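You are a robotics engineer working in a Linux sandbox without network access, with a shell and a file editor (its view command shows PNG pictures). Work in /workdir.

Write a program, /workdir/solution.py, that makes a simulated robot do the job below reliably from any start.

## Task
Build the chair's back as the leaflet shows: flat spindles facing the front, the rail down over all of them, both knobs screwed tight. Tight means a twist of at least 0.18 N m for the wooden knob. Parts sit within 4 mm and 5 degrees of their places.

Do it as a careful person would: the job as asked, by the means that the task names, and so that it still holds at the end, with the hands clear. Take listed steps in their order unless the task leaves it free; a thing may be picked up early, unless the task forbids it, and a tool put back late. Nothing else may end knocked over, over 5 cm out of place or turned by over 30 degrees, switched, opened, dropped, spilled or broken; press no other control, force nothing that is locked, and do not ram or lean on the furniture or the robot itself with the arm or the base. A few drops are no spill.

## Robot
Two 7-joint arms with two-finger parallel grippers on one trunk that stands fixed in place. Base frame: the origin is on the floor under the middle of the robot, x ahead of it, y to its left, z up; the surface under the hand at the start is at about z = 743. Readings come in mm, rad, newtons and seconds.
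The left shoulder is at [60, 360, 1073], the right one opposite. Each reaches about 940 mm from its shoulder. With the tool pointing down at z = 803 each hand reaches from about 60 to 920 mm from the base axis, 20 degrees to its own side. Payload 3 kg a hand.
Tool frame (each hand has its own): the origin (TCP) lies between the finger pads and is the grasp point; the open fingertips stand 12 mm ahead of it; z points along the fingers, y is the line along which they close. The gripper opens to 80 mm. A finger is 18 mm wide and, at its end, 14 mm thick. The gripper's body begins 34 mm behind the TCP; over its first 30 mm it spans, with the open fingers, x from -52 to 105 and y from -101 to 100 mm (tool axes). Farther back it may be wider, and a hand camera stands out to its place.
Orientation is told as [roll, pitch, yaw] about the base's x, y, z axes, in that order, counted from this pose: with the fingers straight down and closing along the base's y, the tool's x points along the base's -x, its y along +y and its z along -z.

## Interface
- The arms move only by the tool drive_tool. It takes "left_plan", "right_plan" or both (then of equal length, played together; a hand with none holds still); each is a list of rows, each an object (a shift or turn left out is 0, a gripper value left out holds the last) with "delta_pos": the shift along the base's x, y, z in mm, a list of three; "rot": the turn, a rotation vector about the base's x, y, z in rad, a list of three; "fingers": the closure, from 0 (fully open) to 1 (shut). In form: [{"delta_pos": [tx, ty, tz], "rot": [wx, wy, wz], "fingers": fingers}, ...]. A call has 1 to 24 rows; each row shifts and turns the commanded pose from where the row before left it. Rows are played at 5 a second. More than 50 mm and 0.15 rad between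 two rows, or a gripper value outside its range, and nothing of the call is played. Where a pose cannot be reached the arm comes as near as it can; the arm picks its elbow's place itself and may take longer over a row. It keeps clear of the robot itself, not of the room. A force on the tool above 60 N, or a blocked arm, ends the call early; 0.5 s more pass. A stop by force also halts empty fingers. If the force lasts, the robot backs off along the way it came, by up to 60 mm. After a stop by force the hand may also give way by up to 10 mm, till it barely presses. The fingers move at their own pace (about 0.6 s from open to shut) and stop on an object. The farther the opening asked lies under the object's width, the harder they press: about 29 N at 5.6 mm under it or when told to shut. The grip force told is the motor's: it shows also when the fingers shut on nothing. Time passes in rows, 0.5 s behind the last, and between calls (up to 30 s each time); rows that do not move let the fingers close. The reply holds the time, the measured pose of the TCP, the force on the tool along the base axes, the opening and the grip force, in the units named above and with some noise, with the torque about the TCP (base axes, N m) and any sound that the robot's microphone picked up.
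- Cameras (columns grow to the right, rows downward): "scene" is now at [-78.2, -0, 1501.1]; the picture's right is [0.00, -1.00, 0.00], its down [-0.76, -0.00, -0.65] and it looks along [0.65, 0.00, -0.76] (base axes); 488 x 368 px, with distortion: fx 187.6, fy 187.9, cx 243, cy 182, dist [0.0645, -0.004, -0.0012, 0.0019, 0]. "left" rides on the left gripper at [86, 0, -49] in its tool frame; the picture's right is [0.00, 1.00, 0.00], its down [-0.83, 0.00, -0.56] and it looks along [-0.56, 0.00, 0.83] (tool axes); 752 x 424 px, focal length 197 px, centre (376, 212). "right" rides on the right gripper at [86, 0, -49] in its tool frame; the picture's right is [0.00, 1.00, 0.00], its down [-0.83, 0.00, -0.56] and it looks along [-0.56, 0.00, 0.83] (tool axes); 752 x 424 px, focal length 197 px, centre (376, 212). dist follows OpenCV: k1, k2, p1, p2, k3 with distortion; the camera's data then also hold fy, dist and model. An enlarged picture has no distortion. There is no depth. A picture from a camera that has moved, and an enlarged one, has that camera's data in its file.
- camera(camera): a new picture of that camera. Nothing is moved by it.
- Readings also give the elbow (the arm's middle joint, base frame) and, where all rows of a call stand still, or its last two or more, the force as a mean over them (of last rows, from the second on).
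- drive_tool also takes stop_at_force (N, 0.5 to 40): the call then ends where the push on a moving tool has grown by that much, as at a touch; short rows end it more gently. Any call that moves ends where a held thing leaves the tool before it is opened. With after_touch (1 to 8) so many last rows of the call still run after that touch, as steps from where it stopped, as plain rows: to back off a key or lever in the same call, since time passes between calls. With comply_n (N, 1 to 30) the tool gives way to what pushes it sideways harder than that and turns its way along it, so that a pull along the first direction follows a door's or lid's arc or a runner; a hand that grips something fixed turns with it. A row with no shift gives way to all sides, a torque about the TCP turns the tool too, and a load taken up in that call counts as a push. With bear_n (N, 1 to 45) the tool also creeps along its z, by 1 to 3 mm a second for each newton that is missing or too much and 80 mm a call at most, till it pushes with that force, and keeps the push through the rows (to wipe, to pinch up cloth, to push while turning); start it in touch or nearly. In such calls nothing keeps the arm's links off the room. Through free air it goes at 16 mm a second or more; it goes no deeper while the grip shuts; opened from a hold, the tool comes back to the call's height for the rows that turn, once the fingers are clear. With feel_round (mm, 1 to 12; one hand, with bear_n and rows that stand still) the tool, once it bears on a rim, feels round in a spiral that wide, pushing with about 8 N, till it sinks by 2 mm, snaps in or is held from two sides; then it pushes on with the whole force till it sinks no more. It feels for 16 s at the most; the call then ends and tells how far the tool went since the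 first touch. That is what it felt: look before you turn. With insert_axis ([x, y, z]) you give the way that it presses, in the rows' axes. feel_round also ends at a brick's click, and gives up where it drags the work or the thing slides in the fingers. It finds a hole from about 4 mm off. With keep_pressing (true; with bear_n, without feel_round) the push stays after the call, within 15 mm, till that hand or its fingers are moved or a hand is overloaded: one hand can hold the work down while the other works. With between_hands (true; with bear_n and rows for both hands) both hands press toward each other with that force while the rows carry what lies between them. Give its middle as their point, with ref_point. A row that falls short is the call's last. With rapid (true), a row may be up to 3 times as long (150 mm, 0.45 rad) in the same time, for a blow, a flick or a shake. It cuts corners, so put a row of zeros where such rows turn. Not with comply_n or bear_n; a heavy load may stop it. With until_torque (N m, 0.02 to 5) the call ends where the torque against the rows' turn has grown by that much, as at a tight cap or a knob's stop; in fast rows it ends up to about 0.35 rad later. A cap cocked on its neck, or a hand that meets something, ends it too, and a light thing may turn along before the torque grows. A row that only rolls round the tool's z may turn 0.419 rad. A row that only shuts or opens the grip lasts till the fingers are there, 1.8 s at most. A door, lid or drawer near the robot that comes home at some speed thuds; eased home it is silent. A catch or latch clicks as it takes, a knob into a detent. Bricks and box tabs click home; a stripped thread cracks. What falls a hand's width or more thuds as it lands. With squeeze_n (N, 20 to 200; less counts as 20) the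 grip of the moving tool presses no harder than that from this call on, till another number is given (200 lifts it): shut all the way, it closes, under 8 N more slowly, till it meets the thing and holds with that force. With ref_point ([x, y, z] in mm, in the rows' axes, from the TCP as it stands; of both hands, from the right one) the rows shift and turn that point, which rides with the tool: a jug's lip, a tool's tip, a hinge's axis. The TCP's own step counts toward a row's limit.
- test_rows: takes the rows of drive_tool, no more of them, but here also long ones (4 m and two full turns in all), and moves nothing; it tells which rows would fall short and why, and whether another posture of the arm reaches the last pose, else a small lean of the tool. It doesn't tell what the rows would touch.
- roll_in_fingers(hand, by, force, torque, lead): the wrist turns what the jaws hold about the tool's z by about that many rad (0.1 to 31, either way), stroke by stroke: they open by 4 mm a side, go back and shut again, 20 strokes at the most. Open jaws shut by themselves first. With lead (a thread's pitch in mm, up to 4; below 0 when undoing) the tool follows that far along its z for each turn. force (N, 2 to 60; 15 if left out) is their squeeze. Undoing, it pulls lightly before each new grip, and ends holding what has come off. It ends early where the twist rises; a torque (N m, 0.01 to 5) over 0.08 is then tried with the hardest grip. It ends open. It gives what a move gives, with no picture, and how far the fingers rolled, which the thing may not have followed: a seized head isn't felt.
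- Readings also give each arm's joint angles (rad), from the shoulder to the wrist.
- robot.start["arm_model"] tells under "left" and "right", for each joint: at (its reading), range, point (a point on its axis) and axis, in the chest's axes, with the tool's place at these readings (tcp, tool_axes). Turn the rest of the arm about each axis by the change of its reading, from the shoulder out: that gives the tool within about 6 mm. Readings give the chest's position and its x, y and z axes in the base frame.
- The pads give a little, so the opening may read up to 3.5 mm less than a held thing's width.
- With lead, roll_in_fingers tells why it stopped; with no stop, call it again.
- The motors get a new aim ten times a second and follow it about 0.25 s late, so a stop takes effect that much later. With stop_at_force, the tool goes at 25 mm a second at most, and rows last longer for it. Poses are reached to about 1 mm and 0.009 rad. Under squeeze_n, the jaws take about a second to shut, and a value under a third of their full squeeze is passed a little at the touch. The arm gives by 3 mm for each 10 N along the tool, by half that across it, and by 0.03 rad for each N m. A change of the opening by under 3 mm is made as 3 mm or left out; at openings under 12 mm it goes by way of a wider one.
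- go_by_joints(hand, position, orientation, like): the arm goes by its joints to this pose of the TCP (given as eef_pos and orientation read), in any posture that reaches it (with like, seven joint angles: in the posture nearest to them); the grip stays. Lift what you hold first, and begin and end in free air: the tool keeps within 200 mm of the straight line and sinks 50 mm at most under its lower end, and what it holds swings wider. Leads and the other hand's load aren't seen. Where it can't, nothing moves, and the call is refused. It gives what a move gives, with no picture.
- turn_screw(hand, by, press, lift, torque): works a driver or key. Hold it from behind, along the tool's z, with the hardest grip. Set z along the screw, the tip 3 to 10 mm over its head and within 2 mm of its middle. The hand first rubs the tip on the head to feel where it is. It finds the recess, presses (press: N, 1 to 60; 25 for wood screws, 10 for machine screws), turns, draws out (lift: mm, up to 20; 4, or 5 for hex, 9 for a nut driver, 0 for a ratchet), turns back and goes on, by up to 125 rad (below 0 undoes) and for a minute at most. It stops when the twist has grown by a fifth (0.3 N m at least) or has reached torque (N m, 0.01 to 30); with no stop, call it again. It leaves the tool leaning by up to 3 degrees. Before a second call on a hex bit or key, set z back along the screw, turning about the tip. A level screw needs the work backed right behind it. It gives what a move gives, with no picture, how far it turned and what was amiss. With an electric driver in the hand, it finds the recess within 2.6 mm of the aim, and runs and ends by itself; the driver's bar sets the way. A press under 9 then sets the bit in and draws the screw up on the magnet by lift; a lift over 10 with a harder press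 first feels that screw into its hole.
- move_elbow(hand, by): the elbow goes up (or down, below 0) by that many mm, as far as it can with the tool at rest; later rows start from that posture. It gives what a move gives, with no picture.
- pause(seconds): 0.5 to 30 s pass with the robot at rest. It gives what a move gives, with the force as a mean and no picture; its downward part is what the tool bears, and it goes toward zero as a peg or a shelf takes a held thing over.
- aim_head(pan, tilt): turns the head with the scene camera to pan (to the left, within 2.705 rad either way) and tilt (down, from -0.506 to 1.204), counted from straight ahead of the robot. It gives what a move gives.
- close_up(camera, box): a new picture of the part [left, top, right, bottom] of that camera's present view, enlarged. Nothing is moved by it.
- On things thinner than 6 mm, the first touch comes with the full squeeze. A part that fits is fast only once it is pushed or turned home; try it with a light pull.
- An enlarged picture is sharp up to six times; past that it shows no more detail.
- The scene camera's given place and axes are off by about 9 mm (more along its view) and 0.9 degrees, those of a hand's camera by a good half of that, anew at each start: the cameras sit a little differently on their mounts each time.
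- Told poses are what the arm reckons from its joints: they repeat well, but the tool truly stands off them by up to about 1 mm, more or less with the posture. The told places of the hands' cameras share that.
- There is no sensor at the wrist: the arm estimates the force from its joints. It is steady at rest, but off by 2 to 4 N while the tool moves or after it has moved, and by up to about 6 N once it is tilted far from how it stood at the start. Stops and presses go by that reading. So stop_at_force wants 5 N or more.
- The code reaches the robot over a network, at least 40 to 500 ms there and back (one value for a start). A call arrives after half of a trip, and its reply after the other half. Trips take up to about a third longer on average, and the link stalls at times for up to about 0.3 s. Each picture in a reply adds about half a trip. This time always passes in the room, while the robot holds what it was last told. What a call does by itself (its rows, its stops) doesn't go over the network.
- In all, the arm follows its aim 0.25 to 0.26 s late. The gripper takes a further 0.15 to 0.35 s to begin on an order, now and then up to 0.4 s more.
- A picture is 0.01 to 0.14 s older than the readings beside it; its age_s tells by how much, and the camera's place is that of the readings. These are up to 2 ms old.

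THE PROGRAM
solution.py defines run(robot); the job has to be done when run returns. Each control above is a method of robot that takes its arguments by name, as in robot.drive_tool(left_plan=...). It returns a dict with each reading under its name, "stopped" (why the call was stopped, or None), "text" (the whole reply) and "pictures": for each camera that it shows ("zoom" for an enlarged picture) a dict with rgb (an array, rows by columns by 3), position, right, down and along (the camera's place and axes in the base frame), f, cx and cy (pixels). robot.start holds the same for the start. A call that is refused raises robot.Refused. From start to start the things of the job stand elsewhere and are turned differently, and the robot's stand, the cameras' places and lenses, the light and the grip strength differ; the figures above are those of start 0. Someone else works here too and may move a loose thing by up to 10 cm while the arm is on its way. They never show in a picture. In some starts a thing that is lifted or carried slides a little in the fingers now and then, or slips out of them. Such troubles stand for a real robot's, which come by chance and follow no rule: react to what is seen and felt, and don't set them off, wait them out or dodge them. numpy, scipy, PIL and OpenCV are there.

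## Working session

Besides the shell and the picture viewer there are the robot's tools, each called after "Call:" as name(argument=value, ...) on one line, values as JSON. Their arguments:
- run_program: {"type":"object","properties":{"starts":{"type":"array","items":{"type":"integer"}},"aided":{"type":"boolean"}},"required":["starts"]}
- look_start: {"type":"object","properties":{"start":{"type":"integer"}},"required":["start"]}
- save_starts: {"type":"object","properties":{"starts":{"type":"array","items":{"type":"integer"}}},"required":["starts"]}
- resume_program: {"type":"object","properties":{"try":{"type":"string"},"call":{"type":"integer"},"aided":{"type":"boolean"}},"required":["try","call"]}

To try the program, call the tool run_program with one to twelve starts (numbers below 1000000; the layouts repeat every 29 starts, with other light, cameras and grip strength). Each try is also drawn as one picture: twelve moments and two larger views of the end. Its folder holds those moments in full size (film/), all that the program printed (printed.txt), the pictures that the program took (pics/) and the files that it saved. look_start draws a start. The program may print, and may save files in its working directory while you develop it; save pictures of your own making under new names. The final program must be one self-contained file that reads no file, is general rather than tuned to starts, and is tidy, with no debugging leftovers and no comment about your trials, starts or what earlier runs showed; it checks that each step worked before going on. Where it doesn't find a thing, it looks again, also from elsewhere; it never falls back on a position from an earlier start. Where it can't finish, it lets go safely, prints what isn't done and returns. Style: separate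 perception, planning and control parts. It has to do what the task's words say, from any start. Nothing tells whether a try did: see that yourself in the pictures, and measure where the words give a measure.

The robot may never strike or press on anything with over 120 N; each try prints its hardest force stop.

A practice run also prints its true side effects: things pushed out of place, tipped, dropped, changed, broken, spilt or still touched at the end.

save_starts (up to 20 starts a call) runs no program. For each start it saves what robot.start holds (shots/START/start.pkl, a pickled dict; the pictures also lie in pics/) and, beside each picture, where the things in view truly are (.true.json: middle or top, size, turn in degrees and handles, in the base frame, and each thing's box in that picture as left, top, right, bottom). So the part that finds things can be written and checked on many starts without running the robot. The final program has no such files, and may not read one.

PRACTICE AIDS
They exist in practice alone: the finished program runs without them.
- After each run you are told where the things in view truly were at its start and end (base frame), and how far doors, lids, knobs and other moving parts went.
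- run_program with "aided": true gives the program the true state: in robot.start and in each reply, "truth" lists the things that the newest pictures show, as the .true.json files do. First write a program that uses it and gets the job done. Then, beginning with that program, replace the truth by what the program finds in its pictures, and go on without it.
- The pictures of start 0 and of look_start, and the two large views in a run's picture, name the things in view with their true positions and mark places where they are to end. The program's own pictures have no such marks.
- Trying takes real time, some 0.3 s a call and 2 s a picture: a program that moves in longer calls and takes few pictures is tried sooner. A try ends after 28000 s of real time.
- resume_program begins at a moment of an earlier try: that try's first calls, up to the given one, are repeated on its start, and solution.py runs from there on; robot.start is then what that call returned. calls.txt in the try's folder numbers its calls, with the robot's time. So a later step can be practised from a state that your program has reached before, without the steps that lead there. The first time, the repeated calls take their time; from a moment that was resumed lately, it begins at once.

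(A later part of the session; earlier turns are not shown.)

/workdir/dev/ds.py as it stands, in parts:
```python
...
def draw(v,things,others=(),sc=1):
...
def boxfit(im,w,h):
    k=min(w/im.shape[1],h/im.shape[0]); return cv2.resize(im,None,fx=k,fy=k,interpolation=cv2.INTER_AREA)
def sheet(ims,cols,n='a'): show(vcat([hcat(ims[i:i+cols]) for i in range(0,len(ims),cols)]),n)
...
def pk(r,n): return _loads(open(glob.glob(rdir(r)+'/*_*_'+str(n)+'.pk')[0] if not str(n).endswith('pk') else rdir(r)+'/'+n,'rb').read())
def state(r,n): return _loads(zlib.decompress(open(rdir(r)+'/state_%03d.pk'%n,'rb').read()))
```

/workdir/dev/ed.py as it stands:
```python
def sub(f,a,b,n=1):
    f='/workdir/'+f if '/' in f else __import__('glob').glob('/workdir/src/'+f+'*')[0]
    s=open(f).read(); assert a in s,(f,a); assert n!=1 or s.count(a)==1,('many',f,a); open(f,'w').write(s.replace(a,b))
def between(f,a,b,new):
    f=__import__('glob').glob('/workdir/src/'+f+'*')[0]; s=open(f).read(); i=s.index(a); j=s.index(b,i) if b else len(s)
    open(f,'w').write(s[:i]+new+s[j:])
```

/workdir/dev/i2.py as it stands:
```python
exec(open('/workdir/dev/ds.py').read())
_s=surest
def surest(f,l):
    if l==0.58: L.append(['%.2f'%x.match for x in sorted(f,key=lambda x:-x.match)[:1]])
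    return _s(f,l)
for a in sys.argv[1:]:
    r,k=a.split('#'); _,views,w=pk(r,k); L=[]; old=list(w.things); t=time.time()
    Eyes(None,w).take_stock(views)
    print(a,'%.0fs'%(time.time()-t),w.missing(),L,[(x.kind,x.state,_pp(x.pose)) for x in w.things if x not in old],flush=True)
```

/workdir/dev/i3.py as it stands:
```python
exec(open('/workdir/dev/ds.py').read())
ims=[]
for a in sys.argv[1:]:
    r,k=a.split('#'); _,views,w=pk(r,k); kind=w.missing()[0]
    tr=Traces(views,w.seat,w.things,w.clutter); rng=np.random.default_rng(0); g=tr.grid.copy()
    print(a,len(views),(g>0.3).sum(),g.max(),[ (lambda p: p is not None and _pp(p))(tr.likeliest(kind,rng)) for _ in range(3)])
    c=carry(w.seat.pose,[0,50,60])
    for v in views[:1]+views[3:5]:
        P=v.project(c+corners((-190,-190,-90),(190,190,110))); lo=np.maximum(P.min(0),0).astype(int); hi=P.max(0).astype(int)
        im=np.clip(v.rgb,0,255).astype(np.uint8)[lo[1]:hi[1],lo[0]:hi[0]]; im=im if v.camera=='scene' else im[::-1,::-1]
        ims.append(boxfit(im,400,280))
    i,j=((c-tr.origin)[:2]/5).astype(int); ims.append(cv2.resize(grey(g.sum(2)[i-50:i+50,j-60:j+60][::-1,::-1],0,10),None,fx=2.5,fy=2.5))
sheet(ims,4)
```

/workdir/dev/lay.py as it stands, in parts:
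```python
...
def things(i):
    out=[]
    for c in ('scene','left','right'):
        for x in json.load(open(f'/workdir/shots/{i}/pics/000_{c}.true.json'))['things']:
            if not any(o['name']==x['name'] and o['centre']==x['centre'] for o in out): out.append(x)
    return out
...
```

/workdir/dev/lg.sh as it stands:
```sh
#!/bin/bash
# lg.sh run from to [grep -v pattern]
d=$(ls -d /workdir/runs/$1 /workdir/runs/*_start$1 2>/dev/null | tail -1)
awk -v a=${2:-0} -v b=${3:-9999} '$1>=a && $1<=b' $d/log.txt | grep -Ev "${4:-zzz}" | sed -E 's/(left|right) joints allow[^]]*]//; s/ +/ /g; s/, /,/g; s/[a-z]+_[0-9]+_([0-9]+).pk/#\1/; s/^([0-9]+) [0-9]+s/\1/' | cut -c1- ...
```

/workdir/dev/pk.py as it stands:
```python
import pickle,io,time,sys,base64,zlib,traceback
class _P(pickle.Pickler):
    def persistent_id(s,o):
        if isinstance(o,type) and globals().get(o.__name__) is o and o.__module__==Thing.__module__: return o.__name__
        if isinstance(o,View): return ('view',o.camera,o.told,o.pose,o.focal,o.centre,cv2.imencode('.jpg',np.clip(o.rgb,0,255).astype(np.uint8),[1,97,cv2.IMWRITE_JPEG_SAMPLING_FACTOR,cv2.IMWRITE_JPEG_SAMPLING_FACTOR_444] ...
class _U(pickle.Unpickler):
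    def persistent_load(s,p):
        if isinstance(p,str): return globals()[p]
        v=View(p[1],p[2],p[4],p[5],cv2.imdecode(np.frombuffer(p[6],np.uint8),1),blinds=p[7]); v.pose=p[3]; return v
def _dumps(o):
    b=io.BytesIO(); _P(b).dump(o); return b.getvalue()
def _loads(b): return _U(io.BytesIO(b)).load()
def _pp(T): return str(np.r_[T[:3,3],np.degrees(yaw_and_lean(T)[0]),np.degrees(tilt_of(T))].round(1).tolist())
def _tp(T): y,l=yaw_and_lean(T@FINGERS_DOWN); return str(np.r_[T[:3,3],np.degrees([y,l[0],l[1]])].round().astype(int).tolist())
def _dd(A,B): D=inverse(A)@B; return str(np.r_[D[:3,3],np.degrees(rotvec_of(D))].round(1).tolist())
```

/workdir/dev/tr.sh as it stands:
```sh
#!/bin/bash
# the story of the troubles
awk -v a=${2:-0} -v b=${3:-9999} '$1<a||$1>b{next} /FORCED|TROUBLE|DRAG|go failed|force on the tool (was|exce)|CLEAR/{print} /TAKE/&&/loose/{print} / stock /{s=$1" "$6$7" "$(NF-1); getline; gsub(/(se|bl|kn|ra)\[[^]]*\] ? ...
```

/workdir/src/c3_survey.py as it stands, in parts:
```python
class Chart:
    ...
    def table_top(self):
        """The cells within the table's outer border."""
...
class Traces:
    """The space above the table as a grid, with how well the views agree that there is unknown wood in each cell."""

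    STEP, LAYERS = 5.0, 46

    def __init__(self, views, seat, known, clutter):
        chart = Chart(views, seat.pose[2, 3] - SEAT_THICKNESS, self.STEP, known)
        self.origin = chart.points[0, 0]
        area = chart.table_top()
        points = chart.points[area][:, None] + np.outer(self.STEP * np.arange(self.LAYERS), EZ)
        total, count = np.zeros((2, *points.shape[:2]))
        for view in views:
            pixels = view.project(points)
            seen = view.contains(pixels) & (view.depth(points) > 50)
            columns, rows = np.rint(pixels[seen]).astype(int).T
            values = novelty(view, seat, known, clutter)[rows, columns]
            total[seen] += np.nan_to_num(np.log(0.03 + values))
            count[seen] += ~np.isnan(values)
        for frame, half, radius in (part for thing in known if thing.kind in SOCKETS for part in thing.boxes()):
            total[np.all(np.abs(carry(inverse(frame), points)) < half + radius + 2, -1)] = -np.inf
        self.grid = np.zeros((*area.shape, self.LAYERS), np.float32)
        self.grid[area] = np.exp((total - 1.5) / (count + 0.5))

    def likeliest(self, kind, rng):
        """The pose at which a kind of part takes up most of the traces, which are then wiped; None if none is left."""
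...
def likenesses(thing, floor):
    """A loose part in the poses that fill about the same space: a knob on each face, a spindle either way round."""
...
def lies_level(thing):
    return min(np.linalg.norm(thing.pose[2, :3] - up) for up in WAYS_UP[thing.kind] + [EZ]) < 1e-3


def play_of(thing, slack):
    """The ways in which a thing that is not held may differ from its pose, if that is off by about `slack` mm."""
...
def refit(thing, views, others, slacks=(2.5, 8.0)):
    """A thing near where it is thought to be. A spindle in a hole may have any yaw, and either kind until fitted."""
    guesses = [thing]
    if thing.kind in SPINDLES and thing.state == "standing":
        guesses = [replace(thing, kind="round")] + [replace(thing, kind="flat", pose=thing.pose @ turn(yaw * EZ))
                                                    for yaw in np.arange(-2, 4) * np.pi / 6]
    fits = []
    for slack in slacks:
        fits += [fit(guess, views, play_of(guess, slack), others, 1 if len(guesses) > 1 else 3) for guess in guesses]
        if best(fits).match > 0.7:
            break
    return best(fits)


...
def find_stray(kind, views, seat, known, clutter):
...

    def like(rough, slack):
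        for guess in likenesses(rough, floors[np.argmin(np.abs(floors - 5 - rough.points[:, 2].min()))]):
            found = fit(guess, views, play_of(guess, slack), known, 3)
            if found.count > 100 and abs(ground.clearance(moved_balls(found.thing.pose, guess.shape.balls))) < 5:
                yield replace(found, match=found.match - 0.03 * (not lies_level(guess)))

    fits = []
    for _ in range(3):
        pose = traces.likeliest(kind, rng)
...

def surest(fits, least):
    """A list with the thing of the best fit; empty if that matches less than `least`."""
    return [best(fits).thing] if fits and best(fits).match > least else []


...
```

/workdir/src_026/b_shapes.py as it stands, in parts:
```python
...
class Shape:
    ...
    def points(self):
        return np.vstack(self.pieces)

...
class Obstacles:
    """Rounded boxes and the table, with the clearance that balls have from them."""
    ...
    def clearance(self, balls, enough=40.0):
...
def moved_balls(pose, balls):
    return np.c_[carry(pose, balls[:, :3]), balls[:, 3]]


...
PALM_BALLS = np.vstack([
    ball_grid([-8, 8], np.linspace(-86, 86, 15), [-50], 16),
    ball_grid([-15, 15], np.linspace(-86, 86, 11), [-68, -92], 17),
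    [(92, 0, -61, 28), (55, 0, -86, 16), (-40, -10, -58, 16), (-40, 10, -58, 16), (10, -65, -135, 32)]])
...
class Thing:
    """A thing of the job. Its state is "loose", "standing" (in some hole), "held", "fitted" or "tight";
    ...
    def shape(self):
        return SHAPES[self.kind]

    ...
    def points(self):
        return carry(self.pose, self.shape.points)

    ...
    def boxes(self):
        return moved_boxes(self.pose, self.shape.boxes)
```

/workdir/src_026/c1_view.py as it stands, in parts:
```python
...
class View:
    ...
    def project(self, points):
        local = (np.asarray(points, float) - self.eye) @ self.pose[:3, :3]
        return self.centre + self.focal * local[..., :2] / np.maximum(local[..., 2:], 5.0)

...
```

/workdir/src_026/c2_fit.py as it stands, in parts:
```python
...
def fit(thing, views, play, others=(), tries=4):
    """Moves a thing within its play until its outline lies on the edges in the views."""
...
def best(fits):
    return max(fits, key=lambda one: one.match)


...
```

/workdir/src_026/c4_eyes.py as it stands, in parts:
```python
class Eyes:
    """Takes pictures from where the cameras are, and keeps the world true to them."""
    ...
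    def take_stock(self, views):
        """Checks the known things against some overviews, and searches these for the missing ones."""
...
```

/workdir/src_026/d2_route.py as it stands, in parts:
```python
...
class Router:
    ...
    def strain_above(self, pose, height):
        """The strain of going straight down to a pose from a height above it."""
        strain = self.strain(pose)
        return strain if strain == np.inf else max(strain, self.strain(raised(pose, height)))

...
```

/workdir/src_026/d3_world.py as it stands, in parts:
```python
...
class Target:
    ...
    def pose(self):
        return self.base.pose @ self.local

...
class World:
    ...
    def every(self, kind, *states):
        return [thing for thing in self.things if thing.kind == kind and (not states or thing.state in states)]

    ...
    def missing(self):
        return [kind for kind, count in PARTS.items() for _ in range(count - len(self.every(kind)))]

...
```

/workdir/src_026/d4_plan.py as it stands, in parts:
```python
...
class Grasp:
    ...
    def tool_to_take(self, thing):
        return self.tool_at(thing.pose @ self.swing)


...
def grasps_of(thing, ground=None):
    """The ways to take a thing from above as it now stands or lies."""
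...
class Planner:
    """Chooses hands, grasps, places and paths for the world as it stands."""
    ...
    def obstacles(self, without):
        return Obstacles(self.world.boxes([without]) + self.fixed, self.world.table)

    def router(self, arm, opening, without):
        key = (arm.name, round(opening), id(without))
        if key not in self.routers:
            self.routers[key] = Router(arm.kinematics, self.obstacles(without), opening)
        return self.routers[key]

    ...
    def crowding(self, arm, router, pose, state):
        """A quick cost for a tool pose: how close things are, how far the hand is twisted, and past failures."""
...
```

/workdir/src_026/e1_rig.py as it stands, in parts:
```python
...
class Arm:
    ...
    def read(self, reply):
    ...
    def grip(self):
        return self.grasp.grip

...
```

View /workdir/view/a.png

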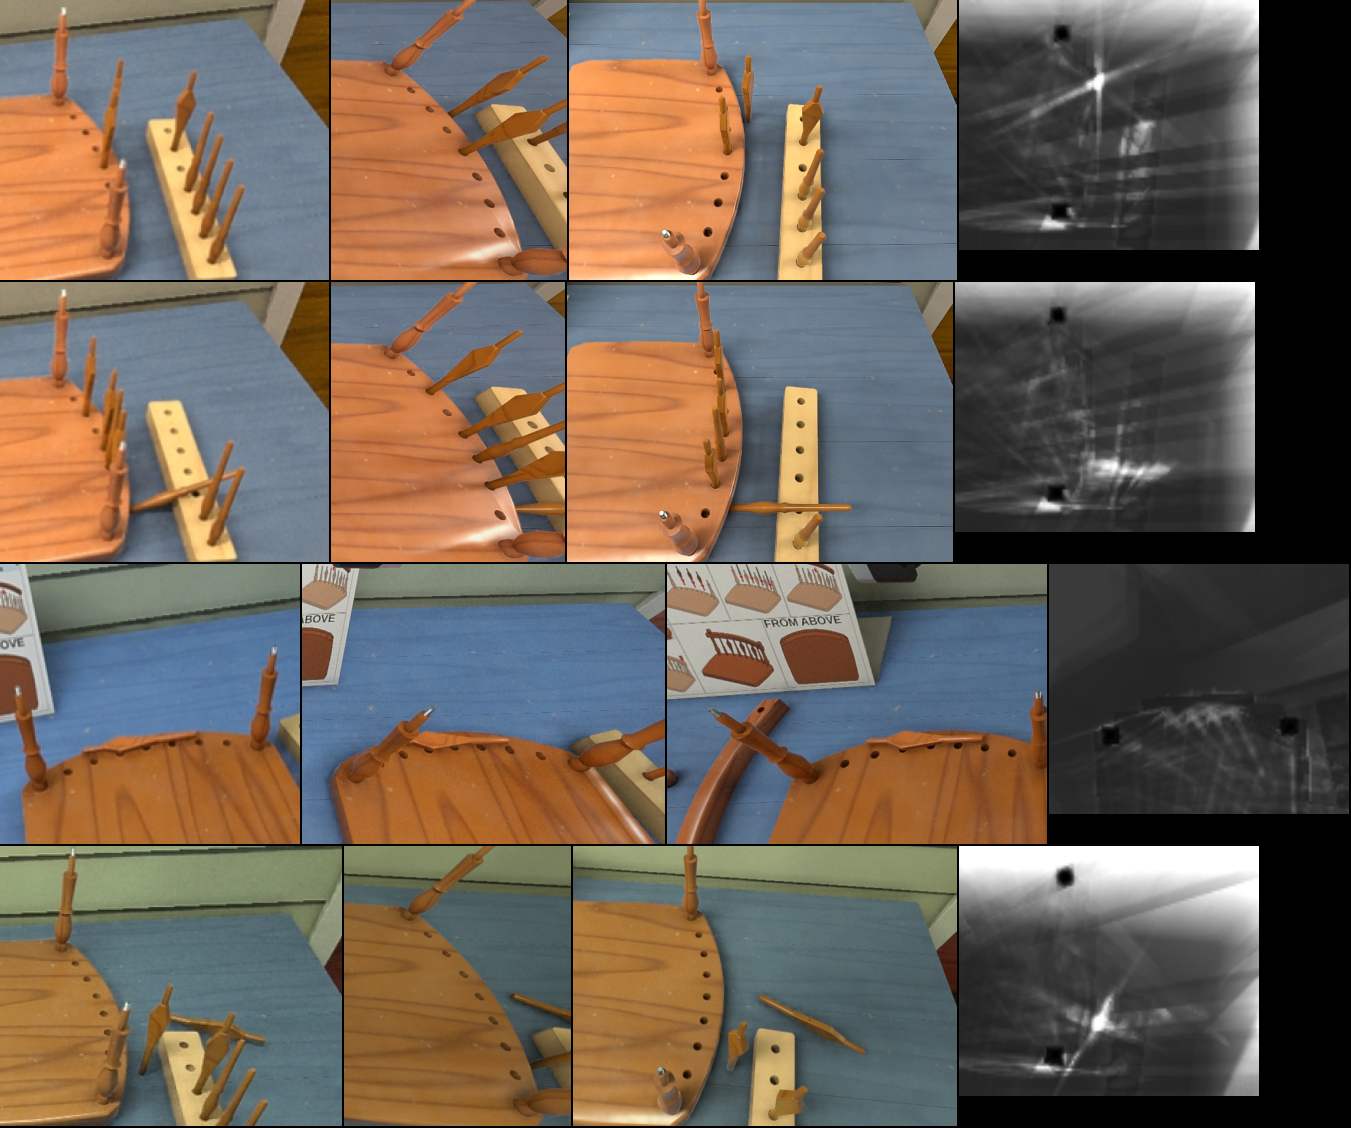

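```bash
cd /workdir && sed -n 1,98p src/c1_view.py
```

```text
# ======================================================================================
# Perception
# ======================================================================================


class View:
    """A picture with the camera that took it. `mount` corrects the camera's told pose;
    `blinds` are boxes around the parts of the robot that may be in the way."""

    def __init__(self, camera, told, focal, centre, rgb, mount=np.eye(4), blinds=()):
        self.camera, self.told, self.focal, self.rgb = camera, told, focal, rgb
        self.centre = np.asarray(centre, float)
        self.pose = told @ mount
        self.blinds = list(blinds)

    @property
    def eye(self):
        return self.pose[:3, 3]

    @cached_property
    def tones(self):
        """Lightness, warmth and redness as logarithms, in which contrasts do not depend on the light."""
        red, green, blue = cv2.split(np.log(cv2.GaussianBlur(self.rgb.astype(np.float32), (0, 0), 0.7) + 14))
        return cv2.merge([(red + green) / 2, red - blue, 1.5 * (red - green)])

    def depth(self, points):
        return (np.asarray(points) - self.eye) @ self.pose[:3, 2]

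    def project(self, points):
        local = (np.asarray(points, float) - self.eye) @ self.pose[:3, :3]
        return self.centre + self.focal * local[..., :2] / np.maximum(local[..., 2:], 5.0)

    def contains(self, pixels, border=2.0):
        size = np.array(self.rgb.shape[1::-1])
        return np.all((pixels >= border) & (pixels <= size - 1 - border), -1)

    def sees(self, points, boxes=()):
        """Which points are in the picture, with neither the robot nor one of the boxes before them."""
        seen = self.contains(self.project(points), 4.0) & (self.depth(points) > 15)
        boxes = self.blinds + list(boxes)
        if boxes and seen.any():
            seen[seen] = ~hidden_from(self.eye, points[seen], boxes)
        return seen

    def cover(self, solids):
        """The mask of the pixels that convex solids, given by their corners, take up."""
        mask = np.zeros(self.rgb.shape[:2], np.uint8)
        for solid in solids:
            if self.depth(solid).max() > 5:
                hull = cv2.convexHull(np.rint(np.clip(self.project(solid), -2e4, 2e4) * 16).astype(np.int32))
                cv2.fillConvexPoly(mask, hull, 1, shift=4)
        return mask


def hidden_from(eye, points, boxes):
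    """Which points have one of the boxes between them and the eye."""
    frames = np.array([frame for frame, _, _ in boxes])
    halves = np.array([half + radius for _, half, radius in boxes])
    rays, centres = points - eye, frames[:, :3, 3] - eye
    n, k = np.nonzero((unit(rays) @ centres.T) ** 2 > (centres ** 2 - halves ** 2).sum(1))
    local = np.einsum("ni,nij->jn", rays[n], frames[k, :3, :3]) + 1e-9
    middle, width = np.einsum("ki,kij->jk", centres, frames[:, :3, :3])[:, k] / local, halves[k].T / np.abs(local)
    enter, leave = np.maximum.reduce(list(middle - width)), np.minimum.reduce(list(middle + width))
    return np.bincount(n[(enter < leave) & (enter > 0) & (enter < 0.995)], minlength=len(points)) > 0


def read_at(image, pixels):
    pixels = pixels.astype(np.float32)
    return cv2.remap(image, pixels[..., 0], pixels[..., 1], cv2.INTER_LINEAR, borderMode=cv2.BORDER_REPLICATE)


def told_pose(picture):
    pose = shift(picture["position"])
    axes = np.stack([picture["right"], picture["down"], picture["along"]], 1)
    pose[:3, :3] = Rotation.from_matrix(axes).as_matrix()
    return pose


def stitch(pictures):
    """Joins enlarged pictures from one camera pose: the focal length, the centre and the picture."""
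    focal = pictures[0]["f"]
    scales = [focal / picture["f"] for picture in pictures]
    centres = np.array([(picture["cx"] - 0.5, picture["cy"] - 0.5) for picture in pictures]) * np.c_[scales]
    if len(pictures) == 1:
        return focal, centres[0], pictures[0]["rgb"]
    centre = centres.max(0)
    size = tuple(int(n) for n in centre - centres.min(0) + pictures[0]["rgb"].shape[1::-1])
    total, weight = np.zeros((*size[::-1], 3), np.float32), np.zeros((*size[::-1], 1), np.float32)
    for picture, scale, own in zip(pictures, scales, centres):
        placing = np.c_[scale * np.eye(2), centre - own]
        tile = cv2.warpAffine(picture["rgb"].astype(np.float32), placing, size)
        share = cv2.warpAffine(np.ones(picture["rgb"].shape[:2], np.float32), placing, size)[..., None]
        if (share * weight).sum() > 100:
            tile *= (total * share).sum((0, 1)) / np.maximum((tile * weight).sum((0, 1)), 1.0)
        total, weight = total + tile, weight + share
    return focal, centre, total / np.maximum(weight, 1e-3)
```

```bash
cd /workdir && cat > /tmp/e.py <<'EOF'
exec(open('/workdir/dev/ed.py').read())
sub('c3','''            total[seen] += np.nan_to_num(np.log(0.03 + values))
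''','''            rays = points[seen] - view.eye
            behind = view.eye + rays * (self.origin - view.eye)[2] / np.minimum(rays[:, 2:], -1)
            on_table = ndimage.map_coordinates(area, (behind - self.origin)[:, :2].T / self.STEP, order=0)
            values[~on_table & (values > 0.1)] = np.nan
            total[seen] += np.nan_to_num(np.log(0.03 + values))
''')
sub('c3','''        area = chart.table_top()
        points''','''        area = ndimage.binary_erosion(chart.table_top(), iterations=2)
        points''')
sub('c3','''with how well the views agree that there is unknown wood in each cell."""''','''with how well the views agree that there is unknown wood in each cell.

    Wood that shows beyond the table's edge tells nothing, since it may be the floor."""''')
EOF
python3 /tmp/e.py; python3 dev/i3.py 026_start27#12 026_start27#39 026_start18#4 026_start24#5
```

```text
026_start27#12 5 2294 0.7820351 ['[680.5, -324.4, 743.6, -34.2, 1.4]', '[391.9, -242.7, 980.7, 13.6, 170.6]', '[309.9, 26.5, 758.4, 87.0, 78.5]']
026_start27#39 5 3057 0.7356073 ['[485.8, -299.5, 740.5, -153.1, 45.9]', '[412.4, -217.5, 783.6, -164.3, 9.5]', '[443.8, -449.9, 931.8, -22.4, 166.7]']
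026_start18#4 5 1674 0.7356073 ['[604.6, -33.3, 791.3, 126.7, 82.3]', '[400.8, -354.2, 767.7, 165.9, 93.9]', '[571.4, -214.9, 864.4, -111.9, 101.7]']
026_start24#5 5 2098 0.7356073 ['[505.1, -370.1, 739.0, 115.8, 0.8]', '[429.0, -260.0, 774.3, 88.4, 7.6]', '[556.5, -403.4, 697.8, -31.1, 12.3]']
```

```bash
cd /workdir && for d in runs/02*; do [ -f $d/log.txt ] || continue; awk -v d=${d#runs/} '/TROUBLE.*slipped/{f=1} / stock /&&f{f=0; k=$(NF-1); sub(/.*_/,"",k); sub(/.pk/,"",k); print d"#"k}' $d/log.txt; done > /tmp/list.txt; wc -l /tmp/list.txt
sed -i 's/print(a,/print(a[1:].replace("_start","_"),/; s/\[(x.kind,x.state,_pp(x.pose)) for x in w.things if x not in old\]/*[x.kind[:2]+x.state[0]+_pp(x.pose).replace(" ","") for x in w.things if x not in old]/; s/w.missing(),L/*w.missing(),*sum(L,[])/' dev/i2.py
export OMP_NUM_THREADS=1 OPENBLAS_NUM_THREADS=1
timeout 570 python3 dev/i2.py $(sed -n '1~2p' /tmp/list.txt) > /tmp/a.txt 2>&1 &
timeout 570 python3 dev/i2.py $(sed -n '2~2p' /tmp/list.txt) > /tmp/b.txt 2>&1; wait; sort /tmp/a.txt /tmp/b.txt
```

```text
42 /tmp/list.txt
20_12#43 5s ral[420.8,237.1,741.4,1.4,0.0]
20_2#6 15s 0.86 fll[456.6,27.7,806.0,170.0,112.0]
20_6#11 4s fls[596.5,-229.1,760.0,-98.9,0.1]
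20_6#19 20s 0.78 fll[524.3,-108.4,790.2,-163.4,90.0]
22_22#26 10s 0.75 rol[489.6,-236.2,791.3,178.8,92.2]
22_28#11 14s 0.81 fll[652.4,79.9,788.3,-130.4,90.0]
22_28#21 4s fls[573.5,-301.6,758.4,-128.9,0.4]
22_8#5 14s 0.77 fll[502.1,-101.5,782.7,179.8,90.0]
25_13#43 9s 0.77 ral[447.0,89.5,764.9,84.7,0.0]
25_16#42 4s ral[535.9,225.2,737.3,-5.9,0.0]
25_16#51 4s knl[478.0,104.8,737.1,0.0,0.0]
25_16#53 7s knl[463.5,3.5,754.7,-137.5,96.8]
25_19#46 5s ral[577.9,206.7,748.4,5.2,0.0]
25_19#57 7s knl[621.4,229.9,765.0,164.9,96.8]
25_19#59 4s knl[529.0,316.4,748.6,0.0,0.0]
25_20#42 14s 0.82 ral[477.6,244.3,751.5,149.9,89.8]
25_21#42 10s 0.78 ral[536.6,52.5,792.8,67.7,90.0]
25_3#43 11s 0.84 ral[466.5,200.4,778.4,4.6,0.0]
25_5#11 4s fls[605.3,-385.9,755.8,-91.3,2.5]
25_5#46 6s ral[617.3,154.2,745.5,-12.8,0.0]
25_5#55 4s knl[459.5,240.9,745.0,0.0,0.0]
25_5#57 4s knl[458.6,58.2,745.7,0.0,0.0]
25_9#45 10s 0.79 ras[525.5,7.6,935.7,175.6,30.2]
26_10#4 16s 0.87 fll[533.9,-134.7,756.3,135.2,85.5]
26_14#11 10s 0.88 fls[636.2,-306.1,783.3,103.2,0.2]
26_18#13 20s 0.78 fll[576.2,-372.2,787.5,-121.8,90.0]
26_18#33 8s 0.79 ros[518.9,-259.9,782.1,0.0,0.3]
26_18#4 21s 0.66 fll[620.3,-212.9,793.7,-156.7,91.2]
26_18#48 20s 0.78 0.68 ros[475.0,-188.1,781.7,0.0,0.6] rol[524.9,-248.5,792.5,153.6,92.2]
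26_18#53 20s 0.70 0.65 rol[451.6,-101.2,787.7,113.5,84.0] rol[534.8,-175.5,793.0,169.2,92.2]
26_21#10 12s 0.87 fls[557.0,-207.8,745.9,146.2,0.1]
26_21#17 24s 0.89 0.77 fls[556.9,-207.6,745.8,-33.5,0.1] fll[452.5,-174.4,787.6,-152.4,91.0]
26_24#5 15s 0.84 fls[503.9,-372.9,738.6,36.9,0.2]
26_27#12 13s 0.92 fls[684.5,-322.1,743.2,157.4,0.3]
26_27#39 12s round 0.39
26_27#44 6s ros[646.9,-285.4,752.6,179.4,0.2] rol[456.4,-294.0,755.1,66.3,92.2]
26_3#25 9s 0.78 ros[417.6,-202.4,743.0,0.0,0.7]
26_3#6 18s 0.84 fll[524.2,47.9,784.5,-148.9,90.0]
26_7#10 21s 0.84 0.89 fll[606.0,-300.2,782.3,-169.4,103.7] fls[677.8,-73.5,770.0,99.1,0.1]
26_7#14 25s 0.82 0.90 fll[603.9,-306.2,780.8,71.1,103.6] fls[677.7,-73.7,770.2,98.0,0.2]
26_7#27 22s 0.69 0.88 bll[563.1,-223.1,770.1,5.2,0.0] ros[419.8,-238.5,745.1,5.2,1.0] ros[467.6,-231.6,744.4,5.2,3.6] ros[515.9,-228.0,744.7,5.2,3.2] ros[563.8,-224.7,745.7,5.2,1.1] fll[556.0,-15.6,775.4,174.3,90.0] fls[677.7,-73.5,770.1,99.6,0.1]
26_7#5 13s 0.90 fls[677.6,-73.4,770.1,98.6,0.1]
```

```bash
cd /workdir && cat > /tmp/t.py <<'EOF'
exec(open('/workdir/dev/ds.py').read())
_,views,w=pk('026_start27',39)
tr=Traces(views,w.seat,w.things,w.clutter); p=tr.likeliest('round',np.random.default_rng(0)); r=Thing('round',p)
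print(p[:3,3],p[:3,2])
ground = Obstacles([part for thing in w.things for part in thing.boxes()], w.table)
for g in likenesses(r,w.table):
  for sl in (7,14):
    f=fit(g,views,play_of(g,sl),w.things,3); print(sl,f.match,f.count,f.thing.pose[:3,3],f.thing.pose[:3,2],ground.clearance(moved_balls(f.thing.pose,g.shape.balls)))
ims=[]
for v in views[:1]+views[3:5]:
    im=draw(v,[r]); im=im if v.camera=='scene' else im[::-1,::-1]; P=v.project(r.points); lo=np.maximum(P.min(0)-40,0).astype(int); hi=(P.max(0)+40).astype(int); ims.append(boxfit(im[lo[1]:hi[1],lo[0]:hi[0]],350,300))
sheet(ims,3)
EOF
python3 /tmp/t.py
```

```text
[ 485.84 -299.46  740.51] [-0.15 -0.7   0.7 ]
7 0.4973248431673327 390 [ 485.45 -446.44  755.66] [ 0.01  1.   -0.04] -21.97993709628922
14 0.4862936199554242 375 [ 485.55 -445.1   755.45] [ 0.01  1.   -0.04] -21.522855430826258
7 0.393979062383708 462 [ 487.89 -274.41  755.45] [-0.02 -1.   -0.04] -17.352035267253537
14 0.4089251181700471 394 [ 494.05 -263.81  755.28] [-0.09 -1.   -0.04] -17.325027096913814
7 0.6810483231552446 790 [ 488.49 -301.21  740.83] [-0.14 -0.79  0.6 ] -5.734421907208912
14 0.7102277455522749 789 [ 488.71 -301.33  740.79] [-0.13 -0.81  0.57] -5.915367968416831
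7 0.515320974684579 714 [ 465.75 -421.3   845.22] [ 0.14  0.75 -0.65] -21.721180950116718
14 0.46434388447985275 733 [ 463.31 -428.55  855.51] [ 0.14  0.74 -0.65] -12.92999355222878
```

View /workdir/view/a.png

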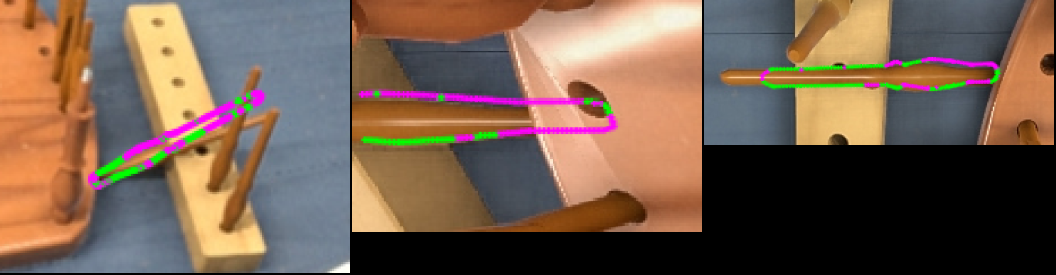

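```bash
cd /workdir && cat > /tmp/e.py <<'EOF'
exec(open('/workdir/dev/ed.py').read())
between('c3','    def like(rough, slack):','    fits = []\n    for _ in range(3):','''    def like(rough, slack):
        for guess in likenesses(rough, floors[np.argmin(np.abs(floors - 5 - rough.points[:, 2].min()))]):
            found = fit(guess, views, play_of(guess, slack), known, 3)
            gap = ground.clearance(moved_balls(found.thing.pose, guess.shape.balls))
            if found.count > 100 and abs(gap) < 1.7 * slack:
                yield replace(found, match=found.match - 0.03 * (not lies_level(guess)))

''')
EOF
python3 /tmp/e.py; python3 dev/i2.py 026_start27#39; for r in 025_start19 025_start16 025_start20 025_start21 025_start13 025_start5; do echo == $r; dev/tr.sh $r 170| grep -v "go failed" | tail -9; done; dev/lg.sh 025_start19 520 570 'true|J |locate (b|r)' | tail -22
```

```text
26_27#39 11s round 0.39
== 025_start19
281 DRAG right [868,-162,958,60,0,-34] [ -0. -43. 0.]
313 TAKE right rail loose [543,202,771,-170,0,0] at 23 w 25.9
362 TAKE left knob loose [652,374,767,-60,0,0] at 18 w 30.0
373 FORCED DROP knob 2 13 [631,300,847,-62,0,0]
376 ! the knob has slipped out of the left hand
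399 TAKE left knob loose [529,431,767,-45,0,0] at 18 w 30.0
410 FORCED DROP knob 3 14 [528,318,860,-45,0,0]
436 TAKE left knob loose [529,316,767,-75,0,0] at 18 w 30.0
588 ! there is no way to move the knob
== 025_start16
185 ! the top rail has slipped out of the left hand
219 TAKE left rail loose [536,225,760,174,0,0] at 23 w 26.0
259 TAKE left knob loose [486,306,756,-60,0,0] at 18 w 30.0
270 FORCED DROP knob 6 10 [477,104,938,-73,0,0]
273 ! the knob has slipped out of the left hand
296 TAKE left knob loose [478,105,756,-90,0,0] at 18 w 30.0
307 FORCED DROP knob 9 10 [469,-5,1032,-105,0,0]
333 TAKE left knob loose [598,341,756,-45,0,0] at 18 w 30.0
443 ! there is no way to move the knob
== 025_start20
177 TAKE left rail loose [475,238,763,-2,0,0] at 23 w 26.0
185 FORCED DROP rail 1 8 [475,238,868,-2,0,0]
188 ! the top rail has slipped out of the left hand
222 ! there is no way to move the top rail
== 025_start21
171 TAKE left rail loose [492,323,769,3,0,0] at 23 w 26.0
182 FORCED DROP rail 20 30 [514,24,1000,-116,0,0]
185 ! the top rail has slipped out of the left hand
231 ! there is no way to move the top rail
== 025_start13
192 TAKE left rail loose [478,322,755,7,0,0] at 23 w 26.0
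203 FORCED DROP rail 16 19 [598,76,1022,-65,0,0]
206 ! the top rail has slipped out of the left hand
244 TAKE left rail loose [447,90,788,85,0,17] at 23 w 26.0
290 ! the top rail does not go down
410 TAKE right rail loose seat None [401,1,788,91,0,0] at 23 w 26.0
== 025_start5
268 TAKE left rail loose [617,154,768,167,0,0] at 23 w 26.0
310 TAKE left knob loose [459,272,764,-75,0,0] at 18 w 30.0
321 FORCED DROP knob 1 9 [459,241,833,-76,0,0]
324 ! the knob has slipped out of the left hand
347 TAKE left knob loose [459,241,763,-60,0,0] at 18 w 30.0
358 FORCED DROP knob 6 8 [458,59,978,-54,0,0]
384 TAKE left knob loose [728,239,764,-75,0,0] at 18 w 30.0
482 TAKE left knob loose [459,58,764,-45,0,-16] at 19 w 30.0
492 ! there is no free path
523 twist 0.54/0.06
527 twist 0.54/0.11
528 . rapi r[524,-100,990,141,0,0] z990.0 o42.5 F[-1,-2,1] T0.13 
529 . stop r[524,-100,981,141,0,0] z981.0 o42.5 F[0,-2,2] T0.24 
533 twist 0.20/0.35
537 twist 0.20/0.25
541 twist 0.20/0.35
545 twist 0.20/0.22
549 twist 0.20/0.17
553 . rapi unti r[524,-100,990,179,0,0] z989.6 o29.5 F[-1,0,2] T-0.17 stopped in row 3 (right hand): the torque grew by the amount asked; the commanded pose is now the measured one
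554 twist 0.07/-0.29
558 twist 0.16/0.28
562 resync r [0.1,-0.1,1.3,0.0,0.1,1.2]
562 twist 0.16/0.47
565 locate knob True 0.93/166 [-0.1,-0.5,-0.1,0.0,0.0,-0.0] #65
```

```bash
cd /workdir && cat > /tmp/t.py <<'EOF'
exec(open('/workdir/dev/ds.py').read())
_,views,w=pk('026_start27',39)
tr=Traces(views,w.seat,w.things,w.clutter); p=tr.likeliest('round',np.random.default_rng(0)); r=Thing('round',p)
ground = Obstacles([part for thing in w.things for part in thing.boxes()], w.table)
print(w.table)
for sl in (7,3,3):
    g=likenesses(r,w.table)[2]
    f=fit(g,views,play_of(g,sl),w.things,3); print(sl,f.match,f.count,f.thing.pose[:3,3],f.thing.pose[:3,2],ground.clearance(moved_balls(f.thing.pose,g.shape.balls))); r=f.thing
print([round(ground.clearance(b[None]),1) for b in moved_balls(r.pose,g.shape.balls)])
ims=[]
for v in views[:1]+views[2:5]:
    im=draw(v,[r],w.things); im=im if v.camera=='scene' else im[::-1,::-1]; P=v.project(r.points); lo=np.maximum(P.min(0)-40,0).astype(int); hi=(P.max(0)+40).astype(int); ims.append(boxfit(im[lo[1]:hi[1],lo[0]:hi[0]],330,300))
sheet(ims,4)
EOF
python3 /tmp/t.py;  dev/lg.sh 025_start13 244 420 'true|J |locate (b|k)|follow|\. ' | cut -c1-120 | head -40; tail -3 runs/025_start13/log.txt | cut -c1-200
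```

```text
743.6494894415439
7 0.6810483231552446 790 [ 488.49 -301.21  740.83] [-0.14 -0.79  0.6 ] -5.734421907208912
3 0.7476287700500255 791 [ 488.41 -302.05  742.04] [-0.13 -0.83  0.54] -4.796709140154462
3 0.8698718908062842 804 [ 487.64 -300.66  744.96] [-0.11 -0.88  0.47] -2.253657977793182
[np.float64(-2.3), np.float64(0.7), np.float64(2.2), np.float64(6.7), np.float64(10.6), np.float64(13.1), np.float64(15.9), np.float64(14.6), np.float64(8.3), np.float64(3.2), np.float64(0.9), np.float64(3.4), np.float64(6.5), np.float64(11.4), np.float64(15.0), np.float64(18.6), np.float64(22.3), np.float64(25.9), np.float64(29.5), np.float64(33.1), np.float64(36.9), 40.0, 40.0, 40.0, 40.0]
244 locate flat True 0.91/86 [0.6,1.3,-0.3,0.1,-0.2,1.3] #46
244 TAKE left rail loose None None [447,90,788,85,0,17] at 23 w 26.0
250 locate rail True 0.77/313 [2.7,1.0,0.6,0.0,0.0,-0.2] #47
254 PUT left rail fitted 0 [635,2,940,-87,0,17] 940.0
260 inhand rail True 0.72/445 [-1.0,1.5,-0.7,1.5,-0.1,0.3] 3 #48
264 lower rail False [0.3,0.4,11.6,0.1,-0.0,0.2]
270 inhand rail True 0.71/456 [0.1,0.4,0.0,0.8,0.0,0.0] 3 #49
274 lower rail False [-5.4,3.2,12.2,0.3,-0.2,1.5]
280 inhand rail True 0.75/465 [7.3,-0.5,-1.1,0.0,-0.3,-1.4] 3 #50
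285 inhand rail True 0.74/458 [-0.3,0.3,-0.4,-0.2,0.0,0.1] 3 #51
289 lower rail False [-1.4,3.4,9.8,0.1,4.8,0.6]
290 TROUBLE the top rail does not go down
296 PUT left rail fitted 0 [636,14,942,-84,-2,18] 942.2
301 inhand rail True 0.71/460 [-5.7,0.2,1.6,0.5,-4.5,1.4] 3 #52
306 inhand rail True 0.73/447 [1.3,-0.6,0.1,0.0,-0.2,-0.1] 3 #53
310 lower rail False [1.5,1.6,12.4,0.5,0.0,-0.7]
316 inhand rail True 0.72/453 [-1.9,0.0,-0.6,-0.1,-0.4,0.2] 3 #54
320 lower rail False [-0.1,1.1,11.7,-1.2,-1.2,-0.4]
326 inhand rail True 0.75/445 [-0.4,0.3,-0.3,0.0,1.1,-0.0] 3 #55
330 lower rail False [0.5,1.8,11.0,-0.5,-2.4,-0.5]
331 TROUBLE the top rail does not go down
337 PUT left rail fitted 0 [638,5,941,-87,-3,22] 941.3
342 inhand rail True 0.76/443 [1.1,0.2,0.9,0.1,2.2,-0.3] 3 #56
346 lower rail False [-1.6,-2.0,12.3,0.8,-0.1,0.7]
352 inhand rail True 0.70/439 [1.9,1.5,1.4,0.3,0.5,0.0] 3 #57
356 lower rail False [1.5,0.8,13.6,1.2,-0.3,-3.6]
362 inhand rail True 0.75/324 [-2.6,-0.8,-0.3,0.1,3.5,0.3] 2 #58
367 inhand rail True 0.70/467 [-1.7,-0.3,-0.6,-0.4,0.0,-0.0] 3 #59
371 lower rail False [-1.9,2.0,35.7,-3.9,-0.8,-0.4]
372 TROUBLE the top rail does not go down
378 PUT left rail loose None [400,2,790,-90,-3,15] 790.1
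381 inhand rail True 0.90/76 [-0.5,-0.2,-1.6,0.1,0.2,-0.8] 1 #60
383 lower rail True [0.4,0.1,-2.0,0.5,0.6,-0.3]
387 locate rail True 0.81/298 [-1.3,-1.0,-1.2,0.0,0.0,0.1] #61
387 -> loose [400.5,4.1,766.0,-88.6,0.0]
410 locate rail True 0.79/1606 [3.4,1.0,-1.3,0.0,0.0,-0.0] OV
410 stock None missing [] sel bll rof0 rof2 rof4 rof6 flf1 flf5 knl knl flf3 ral #62 5cpu
410 se[635.6,7.8,767.0,-88.7,0.0] bl[504.3,-279.8,766.9,5.8,0.0] kn[347.9,366.6,732.7,0.0,0.0] kn[542.3,386.6,732.4,0.0,
410 TAKE right rail loose seat None [401,1,788,91,0,0] at 23 w 26.0
415 locate rail True 0.78/224 [1.4,-0.9,0.4,0.0,0.0,-0.4] #63
510 780s    -> loose [486.7, -8.6, 767.3, -91.7, 0.0]
512 787s      J r j3 -0.6>-0.2 z1230 [0.1, 0.3, 0.2]  
512 787s END sel bll rof rof rof rof flf flf knl knl flf ral real 1567 cpu 108
```

View /workdir/view/a.png

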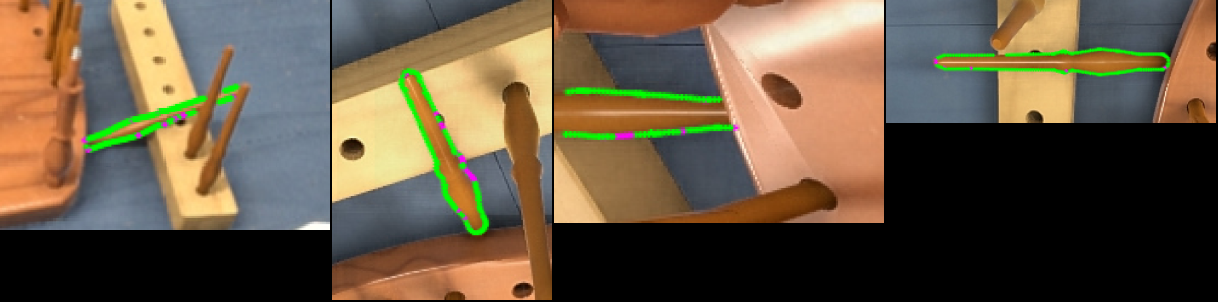

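```bash
cd /workdir && cat > /tmp/e.py <<'EOF'
exec(open('/workdir/dev/ed.py').read())
between('c3','    def like(rough, slack):','def surest','''    def like(rough, slack):
        for guess in likenesses(rough, floors[np.argmin(np.abs(floors - 5 - rough.points[:, 2].min()))]):
            found = fit(guess, views, play_of(guess, slack), known, 3)
            gap = ground.clearance(moved_balls(found.thing.pose, guess.shape.balls))
            if found.count > 100 and abs(gap) < 1.7 * slack:
                yield replace(found, match=found.match - 0.03 * (not lies_level(guess)))

    fits = []
    for _ in range(3):
        pose = traces.likeliest(kind, rng)
        if pose is None or fits and best(fits).match > 0.68:
            break
        finer = list(like(Thing(kind, pose), 9.0))
        for slack in (6.0, 3.0):
            finer = [found for rough in surest(finer, 0.45) for found in like(rough, slack)]
        fits += finer
    return fits


''')
EOF
python3 /tmp/e.py; cat > /tmp/t.py <<'EOF'
exec(open('/workdir/dev/ds.py').read())
_,views,w=pk('026_start27',39)
_l=Traces.likeliest
def l(s,*a):
    p=_l(s,*a); print('cand',_pp(p)); return p
Traces.likeliest=l
Eyes(None,w).take_stock(views); print(w.missing(),_pp(w.things[-1].pose))
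EOF
python3 /tmp/t.py
```

```text
cand [454.1, -436.9, 890.6, 6.6, 140.6]
cand [393.0, -243.7, 971.1, -111.1, 170.1]
[] [487.4, -301.1, 745.5, -7.8, 62.2]
```

```bash
cd /workdir && cat > /tmp/t.py <<'EOF'
exec(open('/workdir/dev/ds.py').read())
for r,n in (('025_start19',565),('025_start16',420)):
    j=state(r,n); w=j.world; k=w.every('knob','loose')[0]; p=Planner(w,j.arms); print(r,k.pose[:3,2],_pp(w.seat.pose),k.middle,w.table)
    for g in grasps_of(k,p.obstacles(k)):
        T=g.tool_to_take(k); ang=np.degrees(np.arccos(-g.grip[2,2]))
        if ang<80: print(_tp(T),'%.0f'%ang,inverse(g.grip)[:3,3],[(round(p.crowding(a,p.router(a,g.opening,k),T,'loose'),1),round(p.router(a,g.opening,k).strain_above(T,65),1)) for a in j.arms.values()],'%.1f'%p.obstacles(k).clearance(moved_balls(T,PALM_BALLS)))
EOF
python3 /tmp/t.py | sed 's/np.float64//g'; sed -n 1,89p src/d1_kin.py | grep -n -A14 "def balls"
```

```text
025_start19 [ 0.25  0.96 -0.12] [685.3, -184.9, 783.7, 164.9, 0.0] [625.14 243.21 763.39] 749.7005853173246
[626, 245, 763, 75, 0, 53] 44 [-0. -0. 16.] [(inf, 0.0), (inf, inf)] 0.1
[626, 245, 763, 75, 0, 44] 52 [-0.  0. 16.] [((0.3), 0.0), (inf, inf)] 10.9
[626, 245, 763, 75, 0, 36] 61 [-0.  0. 16.] [((0.3), 0.0), (inf, inf)] 21.4
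[626, 245, 763, 75, 0, 27] 70 [-0.  0. 16.] [((0.3), 0.0), (inf, inf)] 31.4
[626, 245, 763, 75, 0, 18] 79 [-0.  0. 16.] [((0.3), 0.0), (inf, inf)] 37.6
[626, 245, 763, -105, 0, -18] 79 [-0.  0. 16.] [((0.0), 0.0), (inf, inf)] 15.5
[626, 245, 763, -105, 0, -27] 70 [-0.  0. 16.] [(inf, 0.0), (inf, inf)] -1.3
[626, 245, 763, -105, 0, -36] 61 [-0.  0. 16.] [(inf, 0.0), (inf, inf)] -18.3
[626, 245, 763, -105, 0, -44] 52 [ 0.  0. 16.] [(inf, 0.0), (inf, inf)] -35.3
[626, 245, 763, -105, 0, -53] 44 [-0.  0. 16.] [(inf, 0.0), (inf, inf)] -51.8
025_start16 [-0.67  0.73 -0.12] [639.6, 33.3, 772.5, 7.5, 0.0] [454.09  13.74 753.01] 738.5197296940341
[453, 15, 753, 132, 0, 53] 44 [ 0. -0. 16.] [(inf, inf), (inf, 0.0)] 0.9
[453, 15, 753, 132, 0, 44] 52 [ 0.  0. 16.] [(inf, inf), (inf, 0.0)] -10.9
[453, 15, 753, 132, 0, 36] 61 [ 0.  0. 16.] [(inf, inf), (inf, 0.0)] -21.8
[453, 15, 753, 132, 0, 27] 70 [ 0. -0. 16.] [(inf, (1.2)), (inf, (1.4))] -21.7
[453, 15, 753, 132, 0, 18] 79 [ 0.  0. 16.] [(inf, (0.0)), (inf, inf)] -13.4
[453, 15, 753, -48, 0, -18] 79 [ 0.  0. 16.] [(inf, (0.1)), (inf, inf)] -6.9
[453, 15, 753, -48, 0, -27] 70 [ 0. -0. 16.] [(inf, (0.7)), (inf, inf)] -0.5
[453, 15, 753, -48, 0, -36] 61 [ 0.  0. 16.] [(inf, inf), (inf, inf)] -17.5
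[453, 15, 753, -48, 0, -44] 52 [ 0.  0. 16.] [(inf, inf), (inf, inf)] -34.5
[453, 15, 753, -48, 0, -53] 44 [ 0.  0. 16.] [(inf, inf), (inf, inf)] -51.0
80:    def balls(self, joints):
81-        """Balls (x, y, z, radius) that cover the forearm and the wrist."""
82-        tool, points, axes = self.forward(joints)
83-        elbow, wrist, back = points[3], points[4], -tool[:3, 2]
84-        forearm, inward = axes[4] * np.sign(axes[4] @ (elbow - wrist)), -axes[5] * np.sign(self.shoulder[1])
85-        balls = [(*elbow, 85)] + [(*(tool[:3, 3] + reach * back), 54) for reach in (155, 205, 250)]
86-        balls += [(*(wrist + reach * forearm + side * inward), radius) for reach, side, radius in self.FOREARM]
87-        return np.array(balls)
88-
89-
```

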